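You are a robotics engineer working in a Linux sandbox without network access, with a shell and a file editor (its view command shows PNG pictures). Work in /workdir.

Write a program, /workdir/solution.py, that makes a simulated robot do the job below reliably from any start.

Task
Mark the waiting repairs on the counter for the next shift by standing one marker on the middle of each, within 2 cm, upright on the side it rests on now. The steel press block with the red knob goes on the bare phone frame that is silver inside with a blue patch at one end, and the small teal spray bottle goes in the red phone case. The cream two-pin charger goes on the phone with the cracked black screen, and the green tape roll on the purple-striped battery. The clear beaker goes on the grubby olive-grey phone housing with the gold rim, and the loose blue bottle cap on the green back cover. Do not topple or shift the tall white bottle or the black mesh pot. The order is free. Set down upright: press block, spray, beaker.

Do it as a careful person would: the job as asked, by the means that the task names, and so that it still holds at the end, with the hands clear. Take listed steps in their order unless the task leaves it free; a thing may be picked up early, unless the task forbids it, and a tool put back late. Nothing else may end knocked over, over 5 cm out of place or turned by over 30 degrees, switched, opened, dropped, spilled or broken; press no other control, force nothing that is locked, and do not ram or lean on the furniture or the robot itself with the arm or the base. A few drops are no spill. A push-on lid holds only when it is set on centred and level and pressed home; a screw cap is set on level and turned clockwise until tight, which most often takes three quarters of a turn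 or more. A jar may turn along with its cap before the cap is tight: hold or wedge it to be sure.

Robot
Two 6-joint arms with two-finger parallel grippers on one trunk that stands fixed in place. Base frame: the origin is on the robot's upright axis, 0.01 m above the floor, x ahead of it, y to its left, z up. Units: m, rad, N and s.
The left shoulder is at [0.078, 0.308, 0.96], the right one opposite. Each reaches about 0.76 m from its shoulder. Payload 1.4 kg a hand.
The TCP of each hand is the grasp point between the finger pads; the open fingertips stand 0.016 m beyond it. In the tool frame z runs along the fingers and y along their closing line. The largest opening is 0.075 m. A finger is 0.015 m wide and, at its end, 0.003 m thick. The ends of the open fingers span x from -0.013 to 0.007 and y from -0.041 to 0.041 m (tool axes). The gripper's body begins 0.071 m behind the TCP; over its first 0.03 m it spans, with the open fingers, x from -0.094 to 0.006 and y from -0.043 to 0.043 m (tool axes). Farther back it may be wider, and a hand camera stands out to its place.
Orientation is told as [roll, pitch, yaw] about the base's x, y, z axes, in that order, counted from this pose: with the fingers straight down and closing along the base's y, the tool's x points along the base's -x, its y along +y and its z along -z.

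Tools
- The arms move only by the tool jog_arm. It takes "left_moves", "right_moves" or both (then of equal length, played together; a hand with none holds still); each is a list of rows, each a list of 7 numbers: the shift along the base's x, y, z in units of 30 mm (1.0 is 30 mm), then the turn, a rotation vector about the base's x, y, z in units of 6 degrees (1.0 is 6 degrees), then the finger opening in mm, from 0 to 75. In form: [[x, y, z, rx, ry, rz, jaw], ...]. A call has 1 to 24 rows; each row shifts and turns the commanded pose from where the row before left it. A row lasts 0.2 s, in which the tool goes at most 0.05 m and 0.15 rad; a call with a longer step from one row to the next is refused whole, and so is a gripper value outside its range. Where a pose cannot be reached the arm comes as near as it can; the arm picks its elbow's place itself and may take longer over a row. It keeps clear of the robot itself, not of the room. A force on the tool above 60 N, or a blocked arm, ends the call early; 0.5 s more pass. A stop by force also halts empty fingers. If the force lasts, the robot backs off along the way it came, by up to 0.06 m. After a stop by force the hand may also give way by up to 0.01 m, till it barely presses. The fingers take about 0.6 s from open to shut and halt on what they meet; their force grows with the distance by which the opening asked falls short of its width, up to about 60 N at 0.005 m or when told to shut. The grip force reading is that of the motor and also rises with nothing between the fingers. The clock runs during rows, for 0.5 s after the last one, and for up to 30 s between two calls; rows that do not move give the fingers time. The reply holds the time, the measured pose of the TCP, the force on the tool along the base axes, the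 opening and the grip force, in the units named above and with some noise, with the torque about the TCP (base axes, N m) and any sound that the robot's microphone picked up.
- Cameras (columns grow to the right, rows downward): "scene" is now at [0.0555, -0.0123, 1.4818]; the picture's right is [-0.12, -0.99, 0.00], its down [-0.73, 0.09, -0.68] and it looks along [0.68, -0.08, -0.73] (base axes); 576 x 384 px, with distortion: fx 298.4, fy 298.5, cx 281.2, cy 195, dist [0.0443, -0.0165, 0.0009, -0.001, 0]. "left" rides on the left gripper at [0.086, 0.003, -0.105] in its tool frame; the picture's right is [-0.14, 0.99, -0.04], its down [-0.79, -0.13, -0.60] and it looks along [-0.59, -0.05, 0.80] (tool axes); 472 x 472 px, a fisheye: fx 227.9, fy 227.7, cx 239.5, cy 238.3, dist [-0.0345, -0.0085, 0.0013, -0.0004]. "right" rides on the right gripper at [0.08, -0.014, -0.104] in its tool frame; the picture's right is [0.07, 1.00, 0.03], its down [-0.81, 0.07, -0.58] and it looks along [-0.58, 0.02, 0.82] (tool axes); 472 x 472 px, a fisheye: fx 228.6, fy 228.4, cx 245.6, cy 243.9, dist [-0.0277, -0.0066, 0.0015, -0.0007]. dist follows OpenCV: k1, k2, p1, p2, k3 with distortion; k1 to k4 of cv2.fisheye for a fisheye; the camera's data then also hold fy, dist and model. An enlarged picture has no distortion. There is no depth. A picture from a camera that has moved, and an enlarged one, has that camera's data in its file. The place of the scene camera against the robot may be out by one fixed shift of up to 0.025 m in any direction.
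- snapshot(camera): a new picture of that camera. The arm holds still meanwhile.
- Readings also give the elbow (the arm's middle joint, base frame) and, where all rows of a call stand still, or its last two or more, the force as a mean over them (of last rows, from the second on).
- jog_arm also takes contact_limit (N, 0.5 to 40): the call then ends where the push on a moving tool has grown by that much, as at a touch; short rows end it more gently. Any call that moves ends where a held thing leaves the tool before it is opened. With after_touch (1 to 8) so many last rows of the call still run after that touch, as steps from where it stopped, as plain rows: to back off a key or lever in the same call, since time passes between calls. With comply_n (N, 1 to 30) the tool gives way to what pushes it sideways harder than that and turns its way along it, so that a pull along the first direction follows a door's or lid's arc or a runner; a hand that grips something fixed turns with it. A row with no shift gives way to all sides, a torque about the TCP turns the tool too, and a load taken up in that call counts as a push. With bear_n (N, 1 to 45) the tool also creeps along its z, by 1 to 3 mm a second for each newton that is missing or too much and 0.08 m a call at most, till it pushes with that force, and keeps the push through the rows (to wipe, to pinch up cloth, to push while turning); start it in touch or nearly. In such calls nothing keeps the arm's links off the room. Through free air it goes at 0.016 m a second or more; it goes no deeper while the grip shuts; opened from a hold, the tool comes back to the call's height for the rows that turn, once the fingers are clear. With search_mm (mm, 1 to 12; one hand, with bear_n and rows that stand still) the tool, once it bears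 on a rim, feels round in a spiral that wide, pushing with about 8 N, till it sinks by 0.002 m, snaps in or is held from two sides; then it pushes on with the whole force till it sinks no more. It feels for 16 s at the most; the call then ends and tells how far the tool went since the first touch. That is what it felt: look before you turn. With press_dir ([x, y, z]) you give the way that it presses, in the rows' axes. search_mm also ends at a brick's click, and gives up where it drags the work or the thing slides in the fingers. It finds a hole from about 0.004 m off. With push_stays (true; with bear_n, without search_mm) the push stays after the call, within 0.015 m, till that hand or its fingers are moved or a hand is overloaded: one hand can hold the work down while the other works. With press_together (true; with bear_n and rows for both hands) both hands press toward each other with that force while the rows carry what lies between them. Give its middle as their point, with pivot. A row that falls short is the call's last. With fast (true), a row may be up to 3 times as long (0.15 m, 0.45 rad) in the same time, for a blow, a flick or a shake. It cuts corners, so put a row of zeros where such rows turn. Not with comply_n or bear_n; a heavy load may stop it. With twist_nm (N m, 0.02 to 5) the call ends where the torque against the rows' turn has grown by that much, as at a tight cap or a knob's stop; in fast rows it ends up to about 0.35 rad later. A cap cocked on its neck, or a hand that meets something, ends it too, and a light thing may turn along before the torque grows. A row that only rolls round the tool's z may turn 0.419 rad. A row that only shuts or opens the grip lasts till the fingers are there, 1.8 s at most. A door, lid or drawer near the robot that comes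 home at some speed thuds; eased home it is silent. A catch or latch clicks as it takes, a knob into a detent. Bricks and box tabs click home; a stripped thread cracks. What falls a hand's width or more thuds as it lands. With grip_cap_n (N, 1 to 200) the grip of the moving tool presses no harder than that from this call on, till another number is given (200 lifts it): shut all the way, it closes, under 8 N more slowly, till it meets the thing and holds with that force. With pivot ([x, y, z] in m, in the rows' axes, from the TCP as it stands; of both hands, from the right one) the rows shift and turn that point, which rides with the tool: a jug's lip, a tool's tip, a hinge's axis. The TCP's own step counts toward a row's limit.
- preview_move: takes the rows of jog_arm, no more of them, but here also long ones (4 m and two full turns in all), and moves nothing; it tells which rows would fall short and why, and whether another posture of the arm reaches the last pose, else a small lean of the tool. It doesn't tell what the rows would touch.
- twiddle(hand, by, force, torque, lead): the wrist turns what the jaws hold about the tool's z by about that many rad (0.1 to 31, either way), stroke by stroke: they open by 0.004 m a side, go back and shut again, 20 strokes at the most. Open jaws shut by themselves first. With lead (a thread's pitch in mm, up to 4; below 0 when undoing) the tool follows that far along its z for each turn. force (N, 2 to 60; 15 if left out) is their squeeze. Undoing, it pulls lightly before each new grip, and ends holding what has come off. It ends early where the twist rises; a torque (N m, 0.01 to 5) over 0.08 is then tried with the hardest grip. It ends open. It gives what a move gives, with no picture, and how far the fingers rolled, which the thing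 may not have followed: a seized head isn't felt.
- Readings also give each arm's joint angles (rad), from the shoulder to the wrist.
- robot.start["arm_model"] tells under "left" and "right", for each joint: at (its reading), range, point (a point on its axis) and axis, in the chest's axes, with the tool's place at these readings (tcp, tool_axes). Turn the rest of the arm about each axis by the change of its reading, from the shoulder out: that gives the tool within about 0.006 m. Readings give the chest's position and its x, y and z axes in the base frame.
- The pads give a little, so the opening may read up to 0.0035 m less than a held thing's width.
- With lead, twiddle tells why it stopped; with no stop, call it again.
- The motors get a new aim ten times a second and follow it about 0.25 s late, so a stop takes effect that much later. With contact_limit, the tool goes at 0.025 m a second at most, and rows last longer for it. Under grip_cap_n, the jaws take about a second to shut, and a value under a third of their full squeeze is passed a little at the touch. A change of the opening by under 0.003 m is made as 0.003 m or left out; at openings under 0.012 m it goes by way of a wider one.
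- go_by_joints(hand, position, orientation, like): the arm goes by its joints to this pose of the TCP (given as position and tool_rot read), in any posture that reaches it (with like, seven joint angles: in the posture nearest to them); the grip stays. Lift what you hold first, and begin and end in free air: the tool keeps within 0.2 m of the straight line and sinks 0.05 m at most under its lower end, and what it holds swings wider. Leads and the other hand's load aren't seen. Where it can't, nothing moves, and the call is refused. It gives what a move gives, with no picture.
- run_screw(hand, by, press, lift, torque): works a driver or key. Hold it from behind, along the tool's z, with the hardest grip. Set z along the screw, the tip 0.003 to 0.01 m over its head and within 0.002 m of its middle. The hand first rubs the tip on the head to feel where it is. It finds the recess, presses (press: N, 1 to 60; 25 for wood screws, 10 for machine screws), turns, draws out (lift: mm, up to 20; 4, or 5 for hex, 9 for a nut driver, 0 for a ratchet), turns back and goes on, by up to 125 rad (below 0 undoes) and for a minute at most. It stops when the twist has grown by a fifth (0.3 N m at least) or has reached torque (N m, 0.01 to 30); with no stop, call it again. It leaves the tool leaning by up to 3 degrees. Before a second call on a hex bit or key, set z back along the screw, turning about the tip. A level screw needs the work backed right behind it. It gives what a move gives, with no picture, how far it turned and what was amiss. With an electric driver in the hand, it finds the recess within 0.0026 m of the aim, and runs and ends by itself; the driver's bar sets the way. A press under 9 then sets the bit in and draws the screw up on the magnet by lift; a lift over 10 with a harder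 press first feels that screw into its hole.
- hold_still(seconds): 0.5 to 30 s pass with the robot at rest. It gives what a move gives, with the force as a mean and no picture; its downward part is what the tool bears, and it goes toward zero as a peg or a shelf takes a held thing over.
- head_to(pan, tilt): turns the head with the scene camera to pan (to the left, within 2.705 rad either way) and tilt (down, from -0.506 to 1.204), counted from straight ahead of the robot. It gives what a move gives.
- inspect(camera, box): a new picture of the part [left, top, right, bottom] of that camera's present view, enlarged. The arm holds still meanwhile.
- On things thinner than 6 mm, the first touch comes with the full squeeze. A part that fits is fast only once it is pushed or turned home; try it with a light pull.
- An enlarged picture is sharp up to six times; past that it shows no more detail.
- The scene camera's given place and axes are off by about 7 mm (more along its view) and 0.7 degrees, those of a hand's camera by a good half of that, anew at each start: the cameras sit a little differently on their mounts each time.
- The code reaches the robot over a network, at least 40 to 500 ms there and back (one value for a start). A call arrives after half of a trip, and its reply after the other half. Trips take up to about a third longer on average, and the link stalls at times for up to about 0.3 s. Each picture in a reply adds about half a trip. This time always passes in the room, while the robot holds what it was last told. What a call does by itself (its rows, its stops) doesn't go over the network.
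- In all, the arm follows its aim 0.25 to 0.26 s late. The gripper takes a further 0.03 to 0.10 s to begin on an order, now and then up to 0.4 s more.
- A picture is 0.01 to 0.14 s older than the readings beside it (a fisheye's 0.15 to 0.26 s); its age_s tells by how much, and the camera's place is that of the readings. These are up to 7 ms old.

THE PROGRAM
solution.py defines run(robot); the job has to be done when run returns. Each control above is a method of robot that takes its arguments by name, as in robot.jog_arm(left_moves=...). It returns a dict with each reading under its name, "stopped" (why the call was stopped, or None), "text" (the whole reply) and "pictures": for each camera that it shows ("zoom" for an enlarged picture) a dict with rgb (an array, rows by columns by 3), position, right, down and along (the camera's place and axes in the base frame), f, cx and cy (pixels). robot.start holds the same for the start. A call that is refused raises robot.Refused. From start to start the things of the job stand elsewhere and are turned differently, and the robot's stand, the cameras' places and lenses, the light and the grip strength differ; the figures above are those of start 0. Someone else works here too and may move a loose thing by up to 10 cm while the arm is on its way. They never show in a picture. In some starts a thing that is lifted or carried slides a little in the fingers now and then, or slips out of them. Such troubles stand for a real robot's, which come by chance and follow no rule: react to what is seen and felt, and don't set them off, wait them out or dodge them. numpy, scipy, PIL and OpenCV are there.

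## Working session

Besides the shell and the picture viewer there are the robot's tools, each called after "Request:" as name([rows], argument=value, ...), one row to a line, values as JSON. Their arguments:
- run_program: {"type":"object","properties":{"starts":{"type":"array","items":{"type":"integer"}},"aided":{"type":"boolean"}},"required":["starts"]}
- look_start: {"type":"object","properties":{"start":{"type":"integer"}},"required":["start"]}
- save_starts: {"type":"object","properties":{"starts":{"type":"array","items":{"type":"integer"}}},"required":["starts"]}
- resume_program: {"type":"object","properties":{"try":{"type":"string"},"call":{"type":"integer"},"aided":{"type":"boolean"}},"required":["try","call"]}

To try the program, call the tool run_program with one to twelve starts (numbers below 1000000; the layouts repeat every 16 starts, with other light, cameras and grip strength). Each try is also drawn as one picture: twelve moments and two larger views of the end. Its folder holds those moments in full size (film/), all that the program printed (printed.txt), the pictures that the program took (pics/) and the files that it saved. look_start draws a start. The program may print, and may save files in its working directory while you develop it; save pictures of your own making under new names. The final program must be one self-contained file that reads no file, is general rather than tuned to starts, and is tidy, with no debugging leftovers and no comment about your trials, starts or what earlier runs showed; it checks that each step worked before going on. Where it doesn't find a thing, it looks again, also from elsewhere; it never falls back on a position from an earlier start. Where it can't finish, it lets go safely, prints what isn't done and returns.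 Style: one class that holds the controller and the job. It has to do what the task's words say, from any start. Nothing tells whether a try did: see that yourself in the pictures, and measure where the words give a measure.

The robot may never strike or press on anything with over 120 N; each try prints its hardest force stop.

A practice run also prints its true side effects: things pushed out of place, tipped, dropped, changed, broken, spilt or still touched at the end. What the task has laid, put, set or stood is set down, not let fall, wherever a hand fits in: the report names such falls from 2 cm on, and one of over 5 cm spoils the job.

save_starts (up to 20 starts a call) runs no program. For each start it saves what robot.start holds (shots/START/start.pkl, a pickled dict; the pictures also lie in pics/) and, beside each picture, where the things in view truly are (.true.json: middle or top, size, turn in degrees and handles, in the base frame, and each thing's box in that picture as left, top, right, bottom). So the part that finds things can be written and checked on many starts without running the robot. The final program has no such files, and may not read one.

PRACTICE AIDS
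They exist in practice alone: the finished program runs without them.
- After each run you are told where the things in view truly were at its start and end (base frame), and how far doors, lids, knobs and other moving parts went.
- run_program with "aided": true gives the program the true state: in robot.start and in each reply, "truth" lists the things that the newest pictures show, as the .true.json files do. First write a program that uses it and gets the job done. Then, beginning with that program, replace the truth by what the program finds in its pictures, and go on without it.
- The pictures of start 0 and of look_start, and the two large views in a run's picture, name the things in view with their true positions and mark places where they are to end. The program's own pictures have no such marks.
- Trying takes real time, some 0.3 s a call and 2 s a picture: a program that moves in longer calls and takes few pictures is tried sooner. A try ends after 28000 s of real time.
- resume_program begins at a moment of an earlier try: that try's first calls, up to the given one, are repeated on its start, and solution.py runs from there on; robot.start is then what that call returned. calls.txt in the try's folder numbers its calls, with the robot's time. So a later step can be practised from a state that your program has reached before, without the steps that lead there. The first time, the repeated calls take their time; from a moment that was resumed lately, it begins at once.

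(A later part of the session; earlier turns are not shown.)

```bash
cd /workdir && cat src/10_head.py src/20_models.py src/40_arm.py
```

```text
"""Stand one marker on each waiting repair.

The head camera maps the counter by fitting solid models of the things to a top-down mosaic.
Near a thing, the hand camera is fitted to that map, which tells where the soft arm truly is.
Grasps are chosen by reach and clearance, things are set down by touch, and every result is
measured in a new map before the job goes on.
"""
from types import SimpleNamespace as Record

import cv2
import numpy as np
from scipy.spatial.transform import Rotation

UP = np.array([0.0, 0.0, 1.0])


# ---------------------------------------------------------------- geometry

def turn(vector):
    return Rotation.from_rotvec(vector).as_matrix()


def turn_vector(matrix):
    return Rotation.from_matrix(matrix).as_rotvec()


def yawed(angle):
    return turn(np.multiply.outer(angle, UP))


def unit(v):
    return v / (np.linalg.norm(v, axis=-1, keepdims=True) + 1e-12)


def ramp(x, low, high):
    return np.clip((x - low) / (high - low), 0, 1)


def grid(*axes):
    return np.stack(np.meshgrid(*axes, indexing="ij"), -1).reshape(-1, len(axes))


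def changed(record, **fields):
    return Record(**{**vars(record), **fields})


def circle(radius, z, count=32):
    a = np.arange(count) * 2 * np.pi / count
    return np.c_[radius * np.cos(a), radius * np.sin(a), np.full(count, z)]


def lathe(*profile):
    """Corners of a convex solid of revolution, from (radius, z) pairs."""
    return np.vstack([circle(radius, z) for radius, z in profile])


def slab(width, length, height, corner, bevel=0.0):
    """Corners of a box with rounded upright edges and a bevelled top and foot."""
    arc = circle(1, 0, 24) @ yawed(np.pi / 24)
    middles = np.sign(arc) * [width / 2 - corner, length / 2 - corner, 0]
    layers = {(corner - bevel, 0), (corner, bevel), (corner, height - bevel), (corner - bevel, height)}
    return np.vstack([middles + radius * arc + z * UP for radius, z in sorted(layers)])


def patch(x0, x1, y0, y1, z, step=0.014):
    return grid(np.linspace(x0, x1, 2 + int((x1 - x0) / step)),
                np.linspace(y0, y1, 2 + int((y1 - y0) / step)), [z])


def border(width, length, z):
    points = patch(-width / 2, width / 2, -length / 2, length / 2, z)
    return points[(np.abs(points[:, :2]) / [width, length]).max(1) > 0.499]


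# ---------------------------------------------------------------- what the things look like
# A model has convex parts, each with the colour that sets it off from its surroundings, and
# cues: groups of points where a colour is expected (weight above 0) or not (below 0).

def flat_model(width, length, height, corner, colour, edge="cool", bevel=0.0007, seat=None, marks=()):
    x, y = width / 2 - 0.006, length / 2 - 0.006
    inside = patch(-x, x, -y, y, height, 0.02)
    around = border(width + 0.016 + height / 2, length + 0.016 + height / 2, height / 2)
    share = (1 - sum(weight for _, _, weight in marks)) / 2
    return Record(parts=[(slab(width, length, height, corner, bevel), edge)],
                  cues=[(inside, colour, share), (inside, "solid", share), (around, "solid", -0.45), *marks],
                  yaws=np.radians(np.arange(0, 360 if marks else 180, 7.5)), seat=seat or height)


def round_model(radius, height, colour, inside):
    return Record(parts=[(lathe((radius, 0), (radius, height - 0.001), (radius - 0.001, height)), colour)],
                  cues=[(inside, colour, 1), (circle(radius + 0.016, height / 2, 16), colour, -1)],
                  yaws=[0.0])


def beaker_model():
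    rim = circle(0.0349, 0.0935, 48)
    rim[:, :2] *= 1 + 0.14 * ramp(np.abs(np.arctan2(rim[:, 1:2], rim[:, :1])), 0.42, 0) ** 1.5
    return Record(parts=[(rim, "line"), (lathe((0.034, 0), (0.036, 0.095)), None)],
                  cues=[(rim, "near line", 1), (circle(0.026, 0.094, 16), "near line", -0.35),
                        (circle(0.044, 0.094, 16), "near line", -0.35)],
                  yaws=np.radians(np.arange(0, 360, 15)))


def spray_model():
    body = lathe((0.017, 0), (0.019, 0.003), (0.019, 0.088), (0.017, 0.098), (0.011, 0.106))
    return Record(parts=[(body, "pale"), (lathe((0.011, 0.106), (0.011, 0.122)), "pale"),
                         (lathe((0.0075, 0.122), (0.0075, 0.14)), "pale")],
                  cues=[(np.vstack([circle(0.008, z, 6) for z in (0.062, 0.074, 0.085)]), "teal", 0.55),
                        (np.vstack([circle(0.008, z, 6) for z in (0.01, 0.03)]), "pale", 0.2),
                        (grid([0], [0], [0.112, 0.122, 0.13, 0.137]), "white", 0.25),
                        (circle(0.05, 0.075, 12), "teal", -0.6)],
                  yaws=[0.0])


def block_model():
    knob = lathe((0.0088, 0.024), (0.014, 0.0295), (0.016, 0.0375), (0.0147, 0.0437), (0.0105, 0.05))
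    return Record(parts=[(knob, "red"), (slab(0.064, 0.048, 0.014, 0.002, 0.0008), "cool")],
                  cues=[(np.vstack([circle(0.01, 0.038, 8), circle(0.004, 0.038, 4)]), "red", 0.6),
                        (border(0.056, 0.04, 0.01), "solid", 0.25), (border(0.056, 0.04, 0.01), "grey", 0.15),
                        (circle(0.026, 0.038, 12), "red", -0.6), (border(0.082, 0.066, 0.007), "solid", -0.2)],
                  yaws=np.radians(np.arange(0, 180, 10)))


def charger_model():
    pins = grid([0.025, 0.029, 0.033], [-0.0095, 0.0095], [0.012])
    return Record(parts=[(slab(0.039, 0.03, 0.024, 0.003, 0.0015), "pale"),
                         (slab(0.017, 0.023, 0.004, 0.001) + [0.0285, 0, 0.01], None)],
                  cues=[(patch(-0.016, 0.016, -0.011, 0.011, 0.024, 0.01), "cream", 0.6),
                        (patch(-0.016, 0.016, -0.011, 0.011, 0.004, 0.02), "solid", 0.25),
                        (pins, "near streak", 0.15), (pins * [-1, 1, 1], "near streak", -0.1),
                        (border(0.072, 0.062, 0.014), "cream", -0.8)],
                  yaws=np.radians(np.arange(0, 360, 10)))


def bottle_model():
    return Record(parts=[(lathe((0.028, 0), (0.0315, 0.006), (0.0315, 0.127), (0.0265, 0.145), (0.016, 0.16)), "pale"),
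                         (lathe((0.016, 0.16), (0.016, 0.176)), "pale")],
                  cues=[(np.vstack([circle(0.02, z, 6) for z in (0.01, 0.035, 0.105, 0.13)]), "grey", 0.5),
                        (circle(0.012, 0.125, 6), "white", 0.3),
                        (grid([-0.03], [-0.008, 0, 0.008], [0.097]), "near blue", 0.2),
                        (grid([0], [-0.05, 0.05], [0.02, 0.06, 0.1, 0.14]), "grey", -0.5),
                        (grid([-0.04], [-0.01, 0.01], [0]), "grey", -0.2)],
                  yaws=[0.0])


def pot_model():
    return Record(parts=[(lathe((0.039, 0), (0.041, 0.1)), "dark")],
                  cues=[(np.vstack([circle(0.03, 0.003, 12), circle(0.012, 0.003, 4)]), "dark", 0.6),
                        (circle(0.02, 0.09, 12), "near line", 0.4), (circle(0.052, 0, 16), "dark", -0.5)],
                  yaws=[0.0])


MODELS = {
    "spray": spray_model(),
    "block": block_model(),
    "cap": round_model(0.0195, 0.016, "blue", np.vstack([circle(0.014, 0.016, 10), circle(0.006, 0.008, 4)])),
    "tape": round_model(0.031, 0.019, "green", circle(0.0245, 0.019, 20)),
    "bottle": bottle_model(),
    "pot": pot_model(),
    "case": flat_model(0.078, 0.164, 0.010, 0.011, "red", "red", seat=0.002),
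    "cover": flat_model(0.074, 0.160, 0.005, 0.009, "jade", seat=0.006),
    "battery": flat_model(0.062, 0.092, 0.005, 0.002, "white",
                          marks=[(patch(-0.028, -0.018, -0.04, 0.04, 0.005), "near purple", 0.4)]),
    "frame": flat_model(0.071, 0.156, 0.007, 0.009, "white", seat=0.006,
                        marks=[(patch(0.004, 0.022, -0.069, -0.06, 0.006), "near blue", 0.3)]),
    "housing": flat_model(0.072, 0.151, 0.007, 0.009, "olive", seat=0.003),
    "box": flat_model(0.092, 0.167, 0.012, 0.003, "black", seat=0.016,
                      marks=[(grid([-0.043, 0.043], np.linspace(-0.07, 0.07, 6), [0.012]), "near white", 0.3)]),
    "phone": flat_model(0.074, 0.159, 0.008, 0.009, "grey", bevel=0.0015),
    "charger": charger_model(),
    "beaker": beaker_model(),
}
FLATS = ("case", "cover", "battery", "frame", "housing", "box", "phone")
LOOSE_FITS = ("box", "pot", "bottle")
JOBS = {"beaker": "housing", "tape": "battery", "cap": "cover", "spray": "case", "charger": "phone", "block": "frame"}


def new_thing(name, pos, yaw=0.0):
    """A thing on the map; pos is the middle of its foot."""
    return Record(name=name, pos=np.array(pos, float), rot=yawed(yaw), scale=1.0)


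def placed(thing, points):
    return thing.pos + thing.scale * points @ thing.rot.T


def gap_to(thing, points):
    """Distance from points to a thing, taking each part as an upright box or cylinder."""
    local = (points - thing.pos) @ thing.rot / thing.scale
    gaps = []
    for corners, _ in MODELS[thing.name].parts:
        low, high = corners.min(0), corners.max(0)
        beyond = np.abs(local - (low + high) / 2) - (high - low) / 2
        if np.hypot(corners[:, 0], corners[:, 1]).max() < 1.001 * high[0]:
            beyond = np.stack([np.hypot(local[..., 0], local[..., 1]) - high[0], beyond[..., 2]], -1)
        gaps.append(np.linalg.norm(np.maximum(beyond, 0), axis=-1) + np.minimum(beyond.max(-1), 0))
    return np.min(gaps, 0) * thing.scale


# ---------------------------------------------------------------- the arm and the gripper

SIDES = {"left": 1, "right": -1}
FINGERS_DOWN = np.diag([-1.0, 1.0, -1.0])
UPPER_ARM, FOREARM, FOREARM_RISE, WRIST_LINK = 0.264, 0.2522, 0.2402, 0.074
TCP_FROM_WRIST = np.array([0.044, 0, 0.1663])
JOINT_LOW = np.array([-1.5, -1.5, 0.33, -1.51, -1.45, -2.02])
JOINT_HIGH = np.array([1.5, 2.0, 2.9, 1.51, 1.45, 2.02])
OPEN = 0.075
FINGER_EDGE = np.array([[0.006, 0.0144, -0.03], [0.006, 0.0064, -0.008], [0.006, 0.0034, 0.012],
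                        [0.006, 0.0005, 0.016], [-0.003, 0, 0.016], [-0.047, 0.002, -0.03]])
FINGER_SECTIONS = [(0.016, -0.004, 0.003), (0.004, -0.016, 0.005), (-0.008, -0.027, 0.007), (-0.02, -0.038, 0.011),
                   (-0.035, -0.052, 0.017), (-0.052, -0.07, 0.025), (-0.07, -0.094, 0.028)]


def shoulder(hand):
    return np.array([0.06, 0.3 * SIDES[hand], 0.96])


def wrist_axes(swing, pitch, aside):
    """The tool's axes before its roll."""
    level = np.array([[0, 0, 1], [0, 1, 0], [-1.0, 0, 0]])
    return yawed(swing) @ turn(np.multiply.outer(pitch, [0, 1, 0])) @ yawed(aside) @ level


def forward(hand, joints):
    """Tool poses for rows of joint angles (swing, shoulder, elbow, wrist pitch, wrist aside, roll)."""
    swing, lean, elbow, bend, aside, roll = joints.T
    slope = lean + elbow - np.pi / 2
    pitch = slope + bend
    out = 0.02 + UPPER_ARM * np.sin(lean) + FOREARM * np.cos(slope - FOREARM_RISE) + WRIST_LINK * np.cos(pitch)
    up = UPPER_ARM * np.cos(lean) - FOREARM * np.sin(slope - FOREARM_RISE) - WRIST_LINK * np.sin(pitch)
    rot = wrist_axes(swing, pitch, aside) @ yawed(roll)
    return shoulder(hand) + np.c_[out * np.cos(swing), out * np.sin(swing), up] + rot @ TCP_FROM_WRIST, rot


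def inverse(hand, pos, rot, least_fold=0.0):
    """Joint angles for rows of tool poses; a pose out of reach keeps its axes and falls short."""
    wrist = pos - rot @ TCP_FROM_WRIST - shoulder(hand)
    swing = np.arctan2(wrist[:, 1], wrist[:, 0])
    along = np.einsum("nji,nj->ni", yawed(swing), rot[:, :, 2])
    pitch, aside = np.arctan2(-along[:, 2], along[:, 0]), np.arcsin(np.clip(along[:, 1], -1, 1))
    across = np.einsum("nji,nj->ni", wrist_axes(swing, pitch, aside), rot[:, :, 0])
    out = np.hypot(wrist[:, 0], wrist[:, 1]) - 0.02 - WRIST_LINK * np.cos(pitch)
    up = wrist[:, 2] + WRIST_LINK * np.sin(pitch)
    fold = np.arccos(np.clip((out ** 2 + up ** 2 - UPPER_ARM ** 2 - FOREARM ** 2) / (2 * UPPER_ARM * FOREARM), -1, 1))
    fold = np.maximum(fold, least_fold)
    lean = np.arctan2(out, up) - np.arctan2(FOREARM * np.sin(fold), UPPER_ARM + FOREARM * np.cos(fold))
    elbow = fold + FOREARM_RISE
    return np.c_[swing, lean, elbow, pitch - lean - elbow + np.pi / 2, aside, np.arctan2(across[:, 1], across[:, 0])]


# An arm's error has nine numbers: what each joint truly stands at beyond its reading, and the
# shift from the base frame to the map.

def on_map(arm, joints, error=None):
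    """True tool poses for rows of joint readings."""
    error = arm.error if error is None else error
    pos, rot = forward(arm.hand, joints + error[:6])
    return pos + error[6:], rot


def joints_for(arm, pos, rot):
    """Joint readings that bring the tool as near to rows of true poses as the arm can."""
    least_fold = max(0.06, JOINT_LOW[2] + arm.error[2] - FOREARM_RISE)
    for _ in range(3):
        wanted = inverse(arm.hand, pos - arm.error[6:], rot, least_fold) - arm.error[:6]
        joints = np.clip(wanted, JOINT_LOW, JOINT_HIGH)
        if np.abs(joints - wanted).max() < 1e-3:
            break
        rot = on_map(arm, joints)[1]
    return joints


def pose_gap(pose, other):
    return np.r_[pose[0] - other[0], turn_vector(pose[1] @ other[1].T)]


def pose_of(arm, error=None):
    """Where the tool truly is."""
    pos, rot = on_map(arm, arm.joints[None], error)
    return pos[0], rot[0]


def pressing(arm):
    """Whether the arm's aim lies farther under the tool than friction explains."""
    places = on_map(arm, np.array([arm.joints, arm.aim - arm.sag]))[0]
    return places[0, 2] - places[1, 2] > 0.02


def error_slopes(arm, error):
    return np.stack([pose_gap(pose_of(arm, error + 1e-5 * e), pose_of(arm, error)) / 1e-5 for e in np.eye(9)], 1)


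def learn_error(arm, seen_pose):
    """Kalman update of the arm's error from a tool pose that its camera has measured."""
    noise = np.diag(np.repeat([0.0004, 0.004], 3) ** 2)
    error = arm.error
    for _ in range(3):
        slopes = error_slopes(arm, error)
        gain = arm.doubt @ slopes.T @ np.linalg.inv(slopes @ arm.doubt @ slopes.T + noise)
        error = arm.error + gain @ (pose_gap(seen_pose, pose_of(arm, error)) + slopes @ (error - arm.error))
    arm.error, arm.doubt = error, arm.doubt - gain @ slopes @ arm.doubt


def leaning(heading, tilt):
    """Tool axes with a level closing line and the fingers leaning out toward the heading."""
    return yawed(heading) @ turn(np.multiply.outer(tilt, [0, -1, 0])) @ FINGERS_DOWN


def finger_points(opening, side):
    """Points on one finger, in tool axes."""
    rows = [[(0.007, 0, z), (0.007, thick, z), (back / 2, 0, z), (back / 2, thick, z), (back, 0.002, z)]
            for z, back, thick in FINGER_SECTIONS]
    return (np.vstack(rows) + [0, opening / 2, 0]) * [1, side, 1]


def finger_outline(opening):
    """The fingers' outline as their own camera sees it, in tool axes."""
    stretches = []
    for side in (1, -1):
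        line = ((FINGER_EDGE + [0, opening / 2, 0]) * [1, side, 1])[::-side]
        points, along = trace(line, 0.0015)
        front = points[:, 2] > -0.029
        stretches.append(Record(points=points[front], along=along[front], colour="shade", weight=1, name="fingers"))
    return stretches


def gripper_solids(opening):
    """Convex solids around the gripper as its own camera sees it, in tool axes."""
    fingers = [finger_points(opening, side) for side in (1, -1)]
    body = grid([-0.09, 0.008], [-0.07, 0.07], [-0.14, -0.066])
    return [part for finger in fingers for part in (finger[:20], finger[15:])] + [body]


def hand_points(arm, opening):
    """Points on the whole hand in tool axes, and the room that each should keep."""
    fingers = np.vstack([finger_points(opening, side) for side in (1, -1)])
    rails = grid([-0.094, -0.069, -0.044, -0.019, 0.006], np.linspace(-0.056, 0.056, 7), [-0.072])
    motor = np.vstack([circle(radius, z, 8) for radius, z in ((0.05, -0.095), (0.032, -0.125), (0.04, -0.166))])
    camera = arm.lens + grid(*[[-0.0115, 0.0115]] * 3) @ arm.lens_axes
    stalk = arm.lens * grid([0.25, 0.5, 0.75], [1], [1])
    points = np.vstack([fingers, rails, motor - [0.044, 0, 0], camera, stalk])
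    return points, np.interp(-points[:, 2], [-0.016, 0.03], [0.003, 0.012])


def tool_axes(orientation):
    return Rotation.from_euler("xyz", orientation).as_matrix() @ FINGERS_DOWN


def read_joints(reply, hand):
    swing, lean, _, elbow, bend, aside, roll = reply[f"{hand}_joint angles"]
    side = SIDES[hand]
    return np.array([-side * swing, lean, elbow, bend, side * (aside - np.pi / 2), -side * roll])


def posture(swing, out, up, tilt):
    """Joint angles that hold the tool so far out and up from the shoulder, leaning by the tilt."""
    joints = inverse("left", shoulder("left") + [[out, 0, up]], leaning([0], [tilt]))[0]
    return np.r_[swing, joints[1:]]


def steps_along(hand, path, pace):
    """Shifts and turns of the tool, none above the pace, that follow a line through joint angles."""
    def steps(marks):
        pos, rot = forward(hand, np.stack([np.interp(marks, np.arange(len(path)), c) for c in path.T], 1))
        return np.diff(pos, axis=0), turn_vector(rot[1:] @ rot[:-1].transpose(0, 2, 1))

    marks = np.linspace(0, len(path) - 1, 20 * len(path))
    rows = np.max([np.linalg.norm(step, axis=1) / most for step, most in zip(steps(marks), pace)], 0)
    clock = np.r_[0, np.cumsum(rows + 1e-9)]
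    return steps(np.interp(np.linspace(0, clock[-1], int(clock[-1]) + 2), clock, marks))
```

```bash
cd /workdir && cat src/30_vision.py
```

```text
# ---------------------------------------------------------------- pictures

def view_of(picture):
    return Record(rgb=picture["rgb"], pos=np.array(picture["position"], float),
                  axes=np.array([picture["right"], picture["down"], picture["along"]], float),
                  focal=np.array([picture["f"], picture.get("fy", picture["f"])]),
                  centre=np.array([picture["cx"], picture["cy"]]),
                  fisheye=picture["dist"] if picture.get("model") == "fisheye" else None)


def project(view, points):
    local = (points - view.pos) @ view.axes.T
    if view.fisheye is None:
        return local[..., :2] / np.maximum(local[..., 2:], 1e-4) * view.focal + view.centre
    off_axis = np.linalg.norm(local[..., :2], axis=-1, keepdims=True) + 1e-12
    angle = np.minimum(np.arctan2(off_axis, local[..., 2:]), 1.6)
    bent = angle * np.polyval([*view.fisheye[::-1], 1], angle ** 2)
    return local[..., :2] * bent / off_axis * view.focal + view.centre


def sample(image, pixels):
    """Bilinear samples, with bytes scaled to 0..1; zero outside the picture."""
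    flat = pixels.reshape(-1, 2).astype(np.float32)
    rows = np.pad(flat, ((0, 1024 - len(flat) % 1024), (0, 0))).reshape(-1, 1024, 2)
    values = cv2.remap(image, rows, None, cv2.INTER_LINEAR) / np.float32(255 if image.dtype == np.uint8 else 1)
    return values.reshape(-1, *image.shape[2:])[:len(flat)].reshape(pixels.shape[:-1] + image.shape[2:])


def ray_matrix(view):
    """Takes a direction to a pinhole picture's homogeneous pixel."""
    return np.array([[view.focal[0], 0, view.centre[0]], [0, view.focal[1], view.centre[1]], [0, 0, 1]]) @ view.axes


def mosaic(tiles, drop=0.675, ahead=(0.2, 1.25), aside=0.72):
    """Joins enlarged head pictures into one that looks straight down, at about 1 mm a pixel."""
    size = int((ahead[1] - ahead[0]) * 1000), int(aside * 2000)
    view = Record(rgb=np.zeros((*size, 3), np.uint8), pos=tiles[0].pos, fisheye=None,
                  axes=np.array([[0, -1, 0], [-1, 0, 0], [0, 0, -1.0]]),
                  focal=np.full(2, drop * 1000), centre=np.array([aside, ahead[1]]) * 1000)
    depth = np.zeros(size, np.float32)
    for tile in tiles:
        warp = ray_matrix(view) @ np.linalg.inv(ray_matrix(tile))
        rows, columns = np.indices(tile.rgb.shape[:2], np.float32)
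        inset = cv2.warpPerspective(np.min([rows, columns, rows[::-1], columns[:, ::-1]], 0), warp, size[::-1])
        warped = cv2.warpPerspective(tile.rgb, warp, size[::-1], flags=cv2.INTER_CUBIC, borderMode=cv2.BORDER_REPLICATE)
        view.rgb = np.where((inset > depth)[..., None], warped, view.rgb)
        depth = np.maximum(depth, inset)
    return read_colours(view, depth > 0)


def balanced(rgb, shown):
    """Red and blue against green, freed of the camera's cast, and lightness against the counter's wood."""
    red, green, blue = cv2.split(cv2.GaussianBlur(rgb.astype(np.float32) + 6, (0, 0), 0.8))
    a, b, light = np.log(red / green), np.log(blue / green), (red + green + blue) / 3
    woody = shown & (a > 0.2) & (b < -0.3)
    light = light / np.percentile(light[woody if woody.sum() > 500 else shown], 60)
    cast = np.array([0.02, -0.04])
    for width in (0.22, 0.14, 0.1):
        neutral = shown & (light > 1.05) & (np.hypot(a - cast[0], b - cast[1]) < width)
        if neutral.sum() > 200:
            cast = np.array([np.median(a[neutral]), np.median(b[neutral])])
    return a - float(cast[0]), b - float(cast[1]), light


def read_colours(view, shown):
    """Adds a map for each named colour to a view, of which the shown part counts."""
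    a, b, light = balanced(view.rgb, shown)
    warm, leafy = (a - b) / 2 ** 0.5, -(a + b) / 6 ** 0.5
    hue, strength = np.degrees(np.arctan2(leafy, warm)), np.hypot(warm, leafy)

    def tone(middle, spread, least):
        off = np.abs((hue - middle + 180) % 360 - 180)
        return ramp(off, spread + 7, spread - 7) * ramp(strength, 0.7 * least, 1.3 * least)

    def disc(size):
        return cv2.getStructuringElement(cv2.MORPH_ELLIPSE, (size, size))

    grey = ramp(strength, 0.26, 0.15)
    recipes = {
        "solid": lambda: 1 - tone(4, 20, 0.3) * ramp(light, 0.25, 0.4),
        "red": lambda: ramp(a, 0.5, 0.75) * ramp(a + b, 0.3, 0.55),
        "green": lambda: tone(84, 36, 0.19),
        "jade": lambda: tone(132, 25, 0.11),
        "teal": lambda: tone(156, 24, 0.1) * ramp(light, 0.7, 1.0),
        "blue": lambda: tone(181, 20, 0.33),
        "purple": lambda: tone(-115, 32, 0.19),
        "grey": lambda: grey,
        "white": lambda: grey * ramp(light, 0.9, 1.25),
        "cream": lambda: grey * ramp(light, 0.8, 1.15) * ramp(warm, -0.01, 0.025),
        "olive": lambda: (ramp(strength, 0.33, 0.24) * ramp(warm, 0.02, 0.07)
                          * ramp(light, 0.35, 0.5) * ramp(light, 1.4, 1.1)),
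        "black": lambda: grey * ramp(light, 0.95, 0.7),
        "dark": lambda: ramp(light, 0.7, 0.45),
        "cool": lambda: ramp(warm, 0.62, 0.15),
        "pale": lambda: ramp(warm, 0.62, 0.15) * ramp(light, 0.35, 0.75),
        "line": lambda: ramp(1 - light / cv2.morphologyEx(light, cv2.MORPH_CLOSE, disc(9)), 0.08, 0.4),
        "streak": lambda: ramp(cv2.morphologyEx(light - warm, cv2.MORPH_TOPHAT, disc(9)), 0.15, 0.5),
    }
    view.colours = {name: (255 * recipe()).astype(np.uint8) for name, recipe in recipes.items()}
    for name in ("line", "streak", "blue", "purple", "white"):
        view.colours["near " + name] = cv2.GaussianBlur(cv2.dilate(view.colours[name], disc(5)), (0, 0), 1)
    view.colours["shade"] = -np.log(light)
    view.shades = cv2.merge([0.6 * light, warm * np.sqrt(light), 1.5 * leafy * np.sqrt(light)])
    view.shown = cv2.erode(shown.astype(np.float32), disc(5))
    return view


# ---------------------------------------------------------------- fitting models to pictures

def cue_score(view, name, locate):
    """How well the colours suit a model, for each of the placements that locate() makes."""
    total = 0
    for points, colour, weight in MODELS[name].cues:
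        pixels = project(view, locate(points))
        shown = sample(view.shown, pixels)
        found = (sample(view.colours[colour], pixels) * shown).sum(-1)
        total = total + weight * found / np.maximum(shown.sum(-1), 0.4 * len(points))
    return total


def search(view, name, spots, count=3):
    """The likeliest upright placements of a thing among the spots, well apart, best first."""
    model = MODELS[name]
    points, colour, _ = model.cues[0]
    core = points[np.argsort(np.hypot(points[:, 0], points[:, 1]))[:max(12, len(points) // 3)]]
    spots = spots[np.mean([sample(view.colours[colour], project(view, spots + point)) for point in core], 0) > 0.3]
    if not len(spots):
        return []
    scores = np.block([[cue_score(view, name, lambda p: batch[:, None] + p @ yawed(yaw).T)
                        for batch in np.array_split(spots, 1 + len(spots) // 1500)] for yaw in model.yaws])
    best = []
    for _ in range(count):
        yaw, spot = np.unravel_index(scores.argmax(), scores.shape)
        if scores[yaw, spot] < 0.3:
            break
        best.append(new_thing(name, spots[spot], model.yaws[yaw]))
        scores[:, np.linalg.norm(spots - spots[spot], axis=1) < 0.03] = 0
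    return best


def contour(eye, corners):
    """The corners of a convex solid that bound it as seen from the eye, in order."""
    along = unit(corners.mean(0) - eye)
    right = unit(np.cross(along, [0.1, 1, 0.2]) + 1e-6)
    local = (corners - eye) @ np.array([right, np.cross(along, right), along]).T
    flat = local[:, :2] / np.maximum(local[:, 2:], 1e-3)
    return corners[cv2.convexHull((1000 * flat).astype(np.float32), returnPoints=False)[:, 0]]


def trace(loop, step=0.003):
    """Evenly spaced points along a closed line, and its direction at each."""
    closed = np.vstack([loop, loop[:1]])
    run = np.r_[0, np.cumsum(np.linalg.norm(np.diff(closed, axis=0), axis=1))]
    at = np.linspace(0, run[-1], max(12, int(run[-1] / step)), endpoint=False)
    points, ahead = (np.stack([np.interp(s, run, c) for c in closed.T], 1) for s in (at, at + 1e-4))
    return points, unit(ahead - points)


def cover_mask(view, solids, grow=2):
    """Where convex solids hide the picture."""
    mask = np.zeros(view.rgb.shape[:2], np.float32)
    for corners in solids:
        if ((corners - view.pos) @ view.axes[2]).max() > 0:
            pixels = np.round(project(view, trace(contour(view.pos, corners))[0])).astype(np.int32)
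            cv2.fillPoly(mask, [pixels], 1)
            cv2.polylines(mask, [pixels], True, 1, 2 * grow + 1)
    return mask


def solids_of(things):
    return [placed(thing, corners) for thing in things for corners, _ in MODELS[thing.name].parts]


def in_front(view, thing, things):
    """The other things that can hide this one."""
    def distance(t):
        return np.linalg.norm((t.pos - view.pos)[:2])
    return [t for t in things if t.name != thing.name and t.name not in FLATS and t.name != "beaker"
            and (thing.name in FLATS or distance(t) < distance(thing))]


def outline(view, thing, things=(), weight=1.0):
    """The visible stretches of a thing's outline. Against another thing, any edge will do."""
    stretches = []
    parts = [(placed(thing, corners), colour) for corners, colour in MODELS[thing.name].parts if colour]
    others = solids_of(in_front(view, thing, things))
    backdrop = cover_mask(view, solids_of([t for t in things if t.name not in (thing.name, "beaker")]), 0)
    for solid, colour in parts:
        own = [] if colour == "red" else [other for other, _ in parts if other is not solid]
        points, along = trace(solid if colour == "line" else contour(view.pos, solid))
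        pixels = project(view, points)
        free = sample(view.shown * (1 - cover_mask(view, own + others)), pixels) > 0.9
        backed = (sample(backdrop, pixels) > 0.9) & (colour != "line")
        for chosen, kind in ((free & ~backed, colour), (free & backed, "any")):
            if chosen.any():
                stretches.append(Record(points=points[chosen], along=along[chosen], colour=kind,
                                        weight=weight, name=thing.name))
    return stretches


def find_edges(view, points, along, colour, reach):
    """Looks across an outline for the true edge: pixels, normals and how clear each edge is."""
    pixels = project(view, points)
    normals = unit(project(view, points + 1e-4 * along) - pixels)[:, ::-1] * [1, -1]
    offsets = np.arange(-reach - 3, reach + 3.1, 0.5)
    across = pixels[:, None] + offsets[:, None] * normals[:, None]
    shades = sample(view.shades, across)
    clarity = 3 * np.linalg.norm(shades[:, 8:-4] - shades[:, 4:-8], axis=-1)
    if colour == "line":
        member, level = sample(view.colours[colour], across), shades[..., 0] + 0.05
        clarity = 2 * member[:, 6:-6] * (1 - level[:, 6:-6] / np.minimum(level[:, :-12], level[:, 12:]))
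    elif colour != "any":
        member = sample(view.colours[colour], across)
        clarity *= ramp((member[:, :-12] + member[:, 3:-9] - member[:, 9:-3] - member[:, 12:]) / 2, 0.1, 0.6)
    clarity = clarity * (sample(view.shown, across)[:, 6:-6] > 0.9)
    offsets = offsets[6:-6]
    peaks = (clarity[:, 1:-1] >= clarity[:, :-2]) & (clarity[:, 1:-1] > clarity[:, 2:])
    favour = clarity[:, 1:-1] * peaks * np.exp(-0.7 * (offsets[1:-1] / reach) ** 2)
    rows, best = np.arange(len(points)), favour.argmax(1) + 1
    before, peak, after = (clarity[rows, best + k] for k in (-1, 0, 1))
    shift = offsets[best] + np.clip(0.25 * (after - before) / (2 * peak - before - after + 1e-6), -0.5, 0.5)
    return pixels + shift[:, None] * normals, normals, ramp(peak, 0.06, 0.3) * (favour.max(1) > 0)


def align(view, stretches, pivot, freedom, reaches, start=None):
    """The motion about the pivot (shift, turn, growth) that lays outlines on the picture's edges.

    freedom holds how large each of its seven numbers is expected to be. Also gives, for each
    thing, the share of its outline that found an edge.
    """
    def moved(points, m):
        return pivot + m[:3] + (1 + m[6]) * (points - pivot) @ turn(m[3:6]).T

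    freedom = np.array(freedom, float)
    free = np.flatnonzero(freedom)
    motion = np.zeros(7) if start is None else np.array(start, float)
    if not stretches:
        return motion, {}
    points = np.vstack([s.points for s in stretches])
    names = np.concatenate([[s.name] * len(s.points) for s in stretches])
    weights = np.concatenate([[s.weight] * len(s.points) for s in stretches])
    millimetre = 0.001 * view.focal[0] / np.linalg.norm(points - view.pos, axis=1)
    weights = weights / np.maximum(1, millimetre / 2) ** 2
    for reach in reaches:
        edges = [find_edges(view, moved(s.points, motion), s.along @ turn(motion[3:6]).T, s.colour, reach)
                 for s in stretches]
        goal, normals, clarity = (np.concatenate(part) for part in zip(*edges))

        def misses(m):
            return ((project(view, moved(points, m)) - goal) * normals).sum(1)

        for softness in (0.5, 0.3, 0.2):
            miss = misses(motion)
            slopes = np.stack([(misses(motion + 1e-5 * np.eye(7)[k]) - miss) / 1e-5 for k in free], 1)
            trust = 0.5 * weights * clarity / (1 + (miss / max(softness * reach, 0.8)) ** 2)
            prior = freedom[free] ** -2.0
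            motion[free] -= np.linalg.solve((slopes.T * trust) @ slopes + np.diag(prior),
                                            (slopes.T * trust) @ miss + prior * motion[free])
    met = (np.abs(misses(motion)) < np.maximum(1.8, 1.4 * millimetre)) & (clarity > 0.2)
    return motion, {str(name): float(met[names == name].mean()) for name in set(names)
                    if (names == name).sum() >= 10}


def slide_of(view, load, down):
    """How far a held marker has slid down in the fingers, by where its outline meets the most edges."""
    slides = np.arange(-0.006, 0.036, 0.0015)
    met, length = np.zeros((2, len(slides)))
    for index, slide in enumerate(slides):
        for s in outline(view, changed(load, pos=load.pos + slide * down)):
            colour, weight = ("any", 1) if s.colour in ("cool", "pale") else (s.colour, 3)
            met[index] += weight * find_edges(view, s.points, s.along, colour, 3)[2].sum()
            length[index] += weight * len(s.points)
    best = slides[np.argmax(np.convolve(met / (length + 5), [0.25, 0.5, 0.25], "same") + 0.06 * (slides < 0.004))]
    return best if best > 0.004 else 0.0


def refine(view, thing, things=(), reaches=(8, 5, 3), growth=0.02):
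    """The thing slid and turned on the counter to suit the picture, with its score and support."""
    for stage in (reaches, reaches[-1:]):
        spin = 0.15 if len(MODELS[thing.name].yaws) > 1 else 0
        motion, support = align(view, outline(view, thing, things), thing.pos,
                                [0.01, 0.01, 0, 0, 0, spin, growth], stage)
        thing = changed(thing, pos=thing.pos + motion[:3], rot=turn(motion[3:6]) @ thing.rot,
                        scale=float(np.clip(thing.scale * (1 + motion[6]), 0.9, 1.1)))
    open_view = changed(view, shown=view.shown * (1 - cover_mask(view, solids_of(in_front(view, thing, things)))))
    return changed(thing, support=support.get(thing.name, 0.0),
                   score=float(cue_score(open_view, thing.name, lambda p: placed(thing, p))))


def detect(view, name, world, near=False):
    """Finds a thing: where the map has it if it is still there, else near there or anywhere on the counter."""
    def merit(thing):
        stayed = known is not None and np.linalg.norm((thing.pos - known.pos)[:2]) < 0.008
        return thing.score + 0.5 * thing.support + 0.15 * stayed

    def seated(thing):
        """Raised along the line of sight onto whatever flat thing lies under it."""
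        rise = floor_under(thing, others, world.level) - thing.pos[2]
        sight = view.pos - placed(thing, MODELS[name].parts[0][0].mean(0))
        return changed(thing, pos=thing.pos + rise * np.r_[sight[:2] / max(sight[2], 0.1), 1])

    known, others = world.things.get(name), [t for t in world.things.values() if t.name != name]
    fits = []
    if known:
        fits.append(seated(refine(view, known, others, growth=0)))
        if fits[0].support > 0.78 and (fits[0].score > 0.65 or name in FLATS):
            return fits[0]
    step = 0.003 if name in ("beaker", "charger") else 0.005
    spots = grid(np.arange(0.3, 1.08 if name in LOOSE_FITS else 0.9, step), np.arange(-0.58, 0.65, step), [world.level])
    if near:
        spots = spots[np.linalg.norm(spots - known.pos, axis=1) < 0.125]
    open_view = view
    if name in FLATS:
        for other in others:
            if other.name in FLATS:
                spots = spots[np.linalg.norm((spots - other.pos)[:, :2], axis=1) > 0.05]
        tall = solids_of([t for t in others if t.name not in FLATS])
        open_view = changed(view, shown=view.shown * (1 - cover_mask(view, tall)))
    for guess in search(open_view, name, spots):
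        guess = changed(seated(guess), scale=known.scale if known else 1.0)
        fits.append(seated(refine(view, guess, others, growth=0 if world.scaled else 0.02)))
    best = max(fits, key=merit, default=None)
    return best if best and merit(best) > 0.95 and best.support > 0.4 else None


def clutter_of(view, things):
    """A view that keeps only a mask of what stands or lies among and behind the mapped things but is none of them."""
    front = min(things, key=lambda t: t.pos[0]).pos + [0.1, 0, 0]
    mask = cv2.medianBlur(view.colours["solid"], 7) * (view.shown > cover_mask(view, solids_of(things), 9))
    mask[int(project(view, front)[1]):] = 0
    return changed(view, rgb=None, colours=None, shades=None, shown=None, mask=cv2.blur(mask, (13, 13)))


def floor_under(thing, things, level):
    """The height on which a thing stands."""
    if thing.name not in FLATS:
        for flat in things:
            if flat.name in FLATS and gap_to(flat, thing.pos * [1, 1, 0] + flat.pos * UP) < 0.002:
                return flat.pos[2] + MODELS[flat.name].seat
    return level


def seen_from(view, pivot, motion):
    """The camera moved so that the still world looks as if it had made the motion."""
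    rot = turn(motion[3:6])
    return changed(view, pos=pivot + (view.pos - pivot - motion[:3]) @ rot, axes=view.axes @ rot)


def rough_motion(view, things, pivot, freedom):
    """The motion of the world about the pivot that best suits the things' colours."""
    rng = np.random.default_rng(0)
    seen = [t for t in things if sample(view.shown, project(view, placed(t, MODELS[t.name].cues[0][0]))).mean() > 0.3]
    mean, spread = np.zeros(6), np.diag(freedom ** 2)
    for _ in range(6):
        tries = rng.multivariate_normal(mean, spread, 400)
        rots = turn(tries[:, 3:]).transpose(0, 2, 1)
        scores = -0.02 * ((tries / freedom) ** 2).sum(1)
        for t in seen:
            scores += cue_score(view, t.name, lambda p: pivot + tries[:, None, :3] + (placed(t, p) - pivot) @ rots)
        elite = tries[np.argsort(-scores)[:30]]
        mean, spread = elite.mean(0), np.cov(elite.T) + 0.15 * spread
    return np.r_[mean, 0]


def register(view, things, pivot, freedom, focus=None):
    """The true place of a hand camera on the map, and each thing's support from there."""
    fits = []
    for motion in (np.zeros(7), rough_motion(view, things, pivot, freedom)):
        for reaches, emphasis in (((10, 7, 4), 1), ((4, 3), 3)):
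            there = seen_from(view, pivot, motion)
            stretches = [s for t in things for s in
                         outline(there, t, things, emphasis if t.name == focus else 0.2 if t.name in LOOSE_FITS else 1)]
            motion, support = align(view, stretches, pivot, [*freedom, 0], reaches, motion)
        fits.append((seen_from(view, pivot, motion), support))
    return max(fits, key=lambda fit: sum(fit[1].values()))
```

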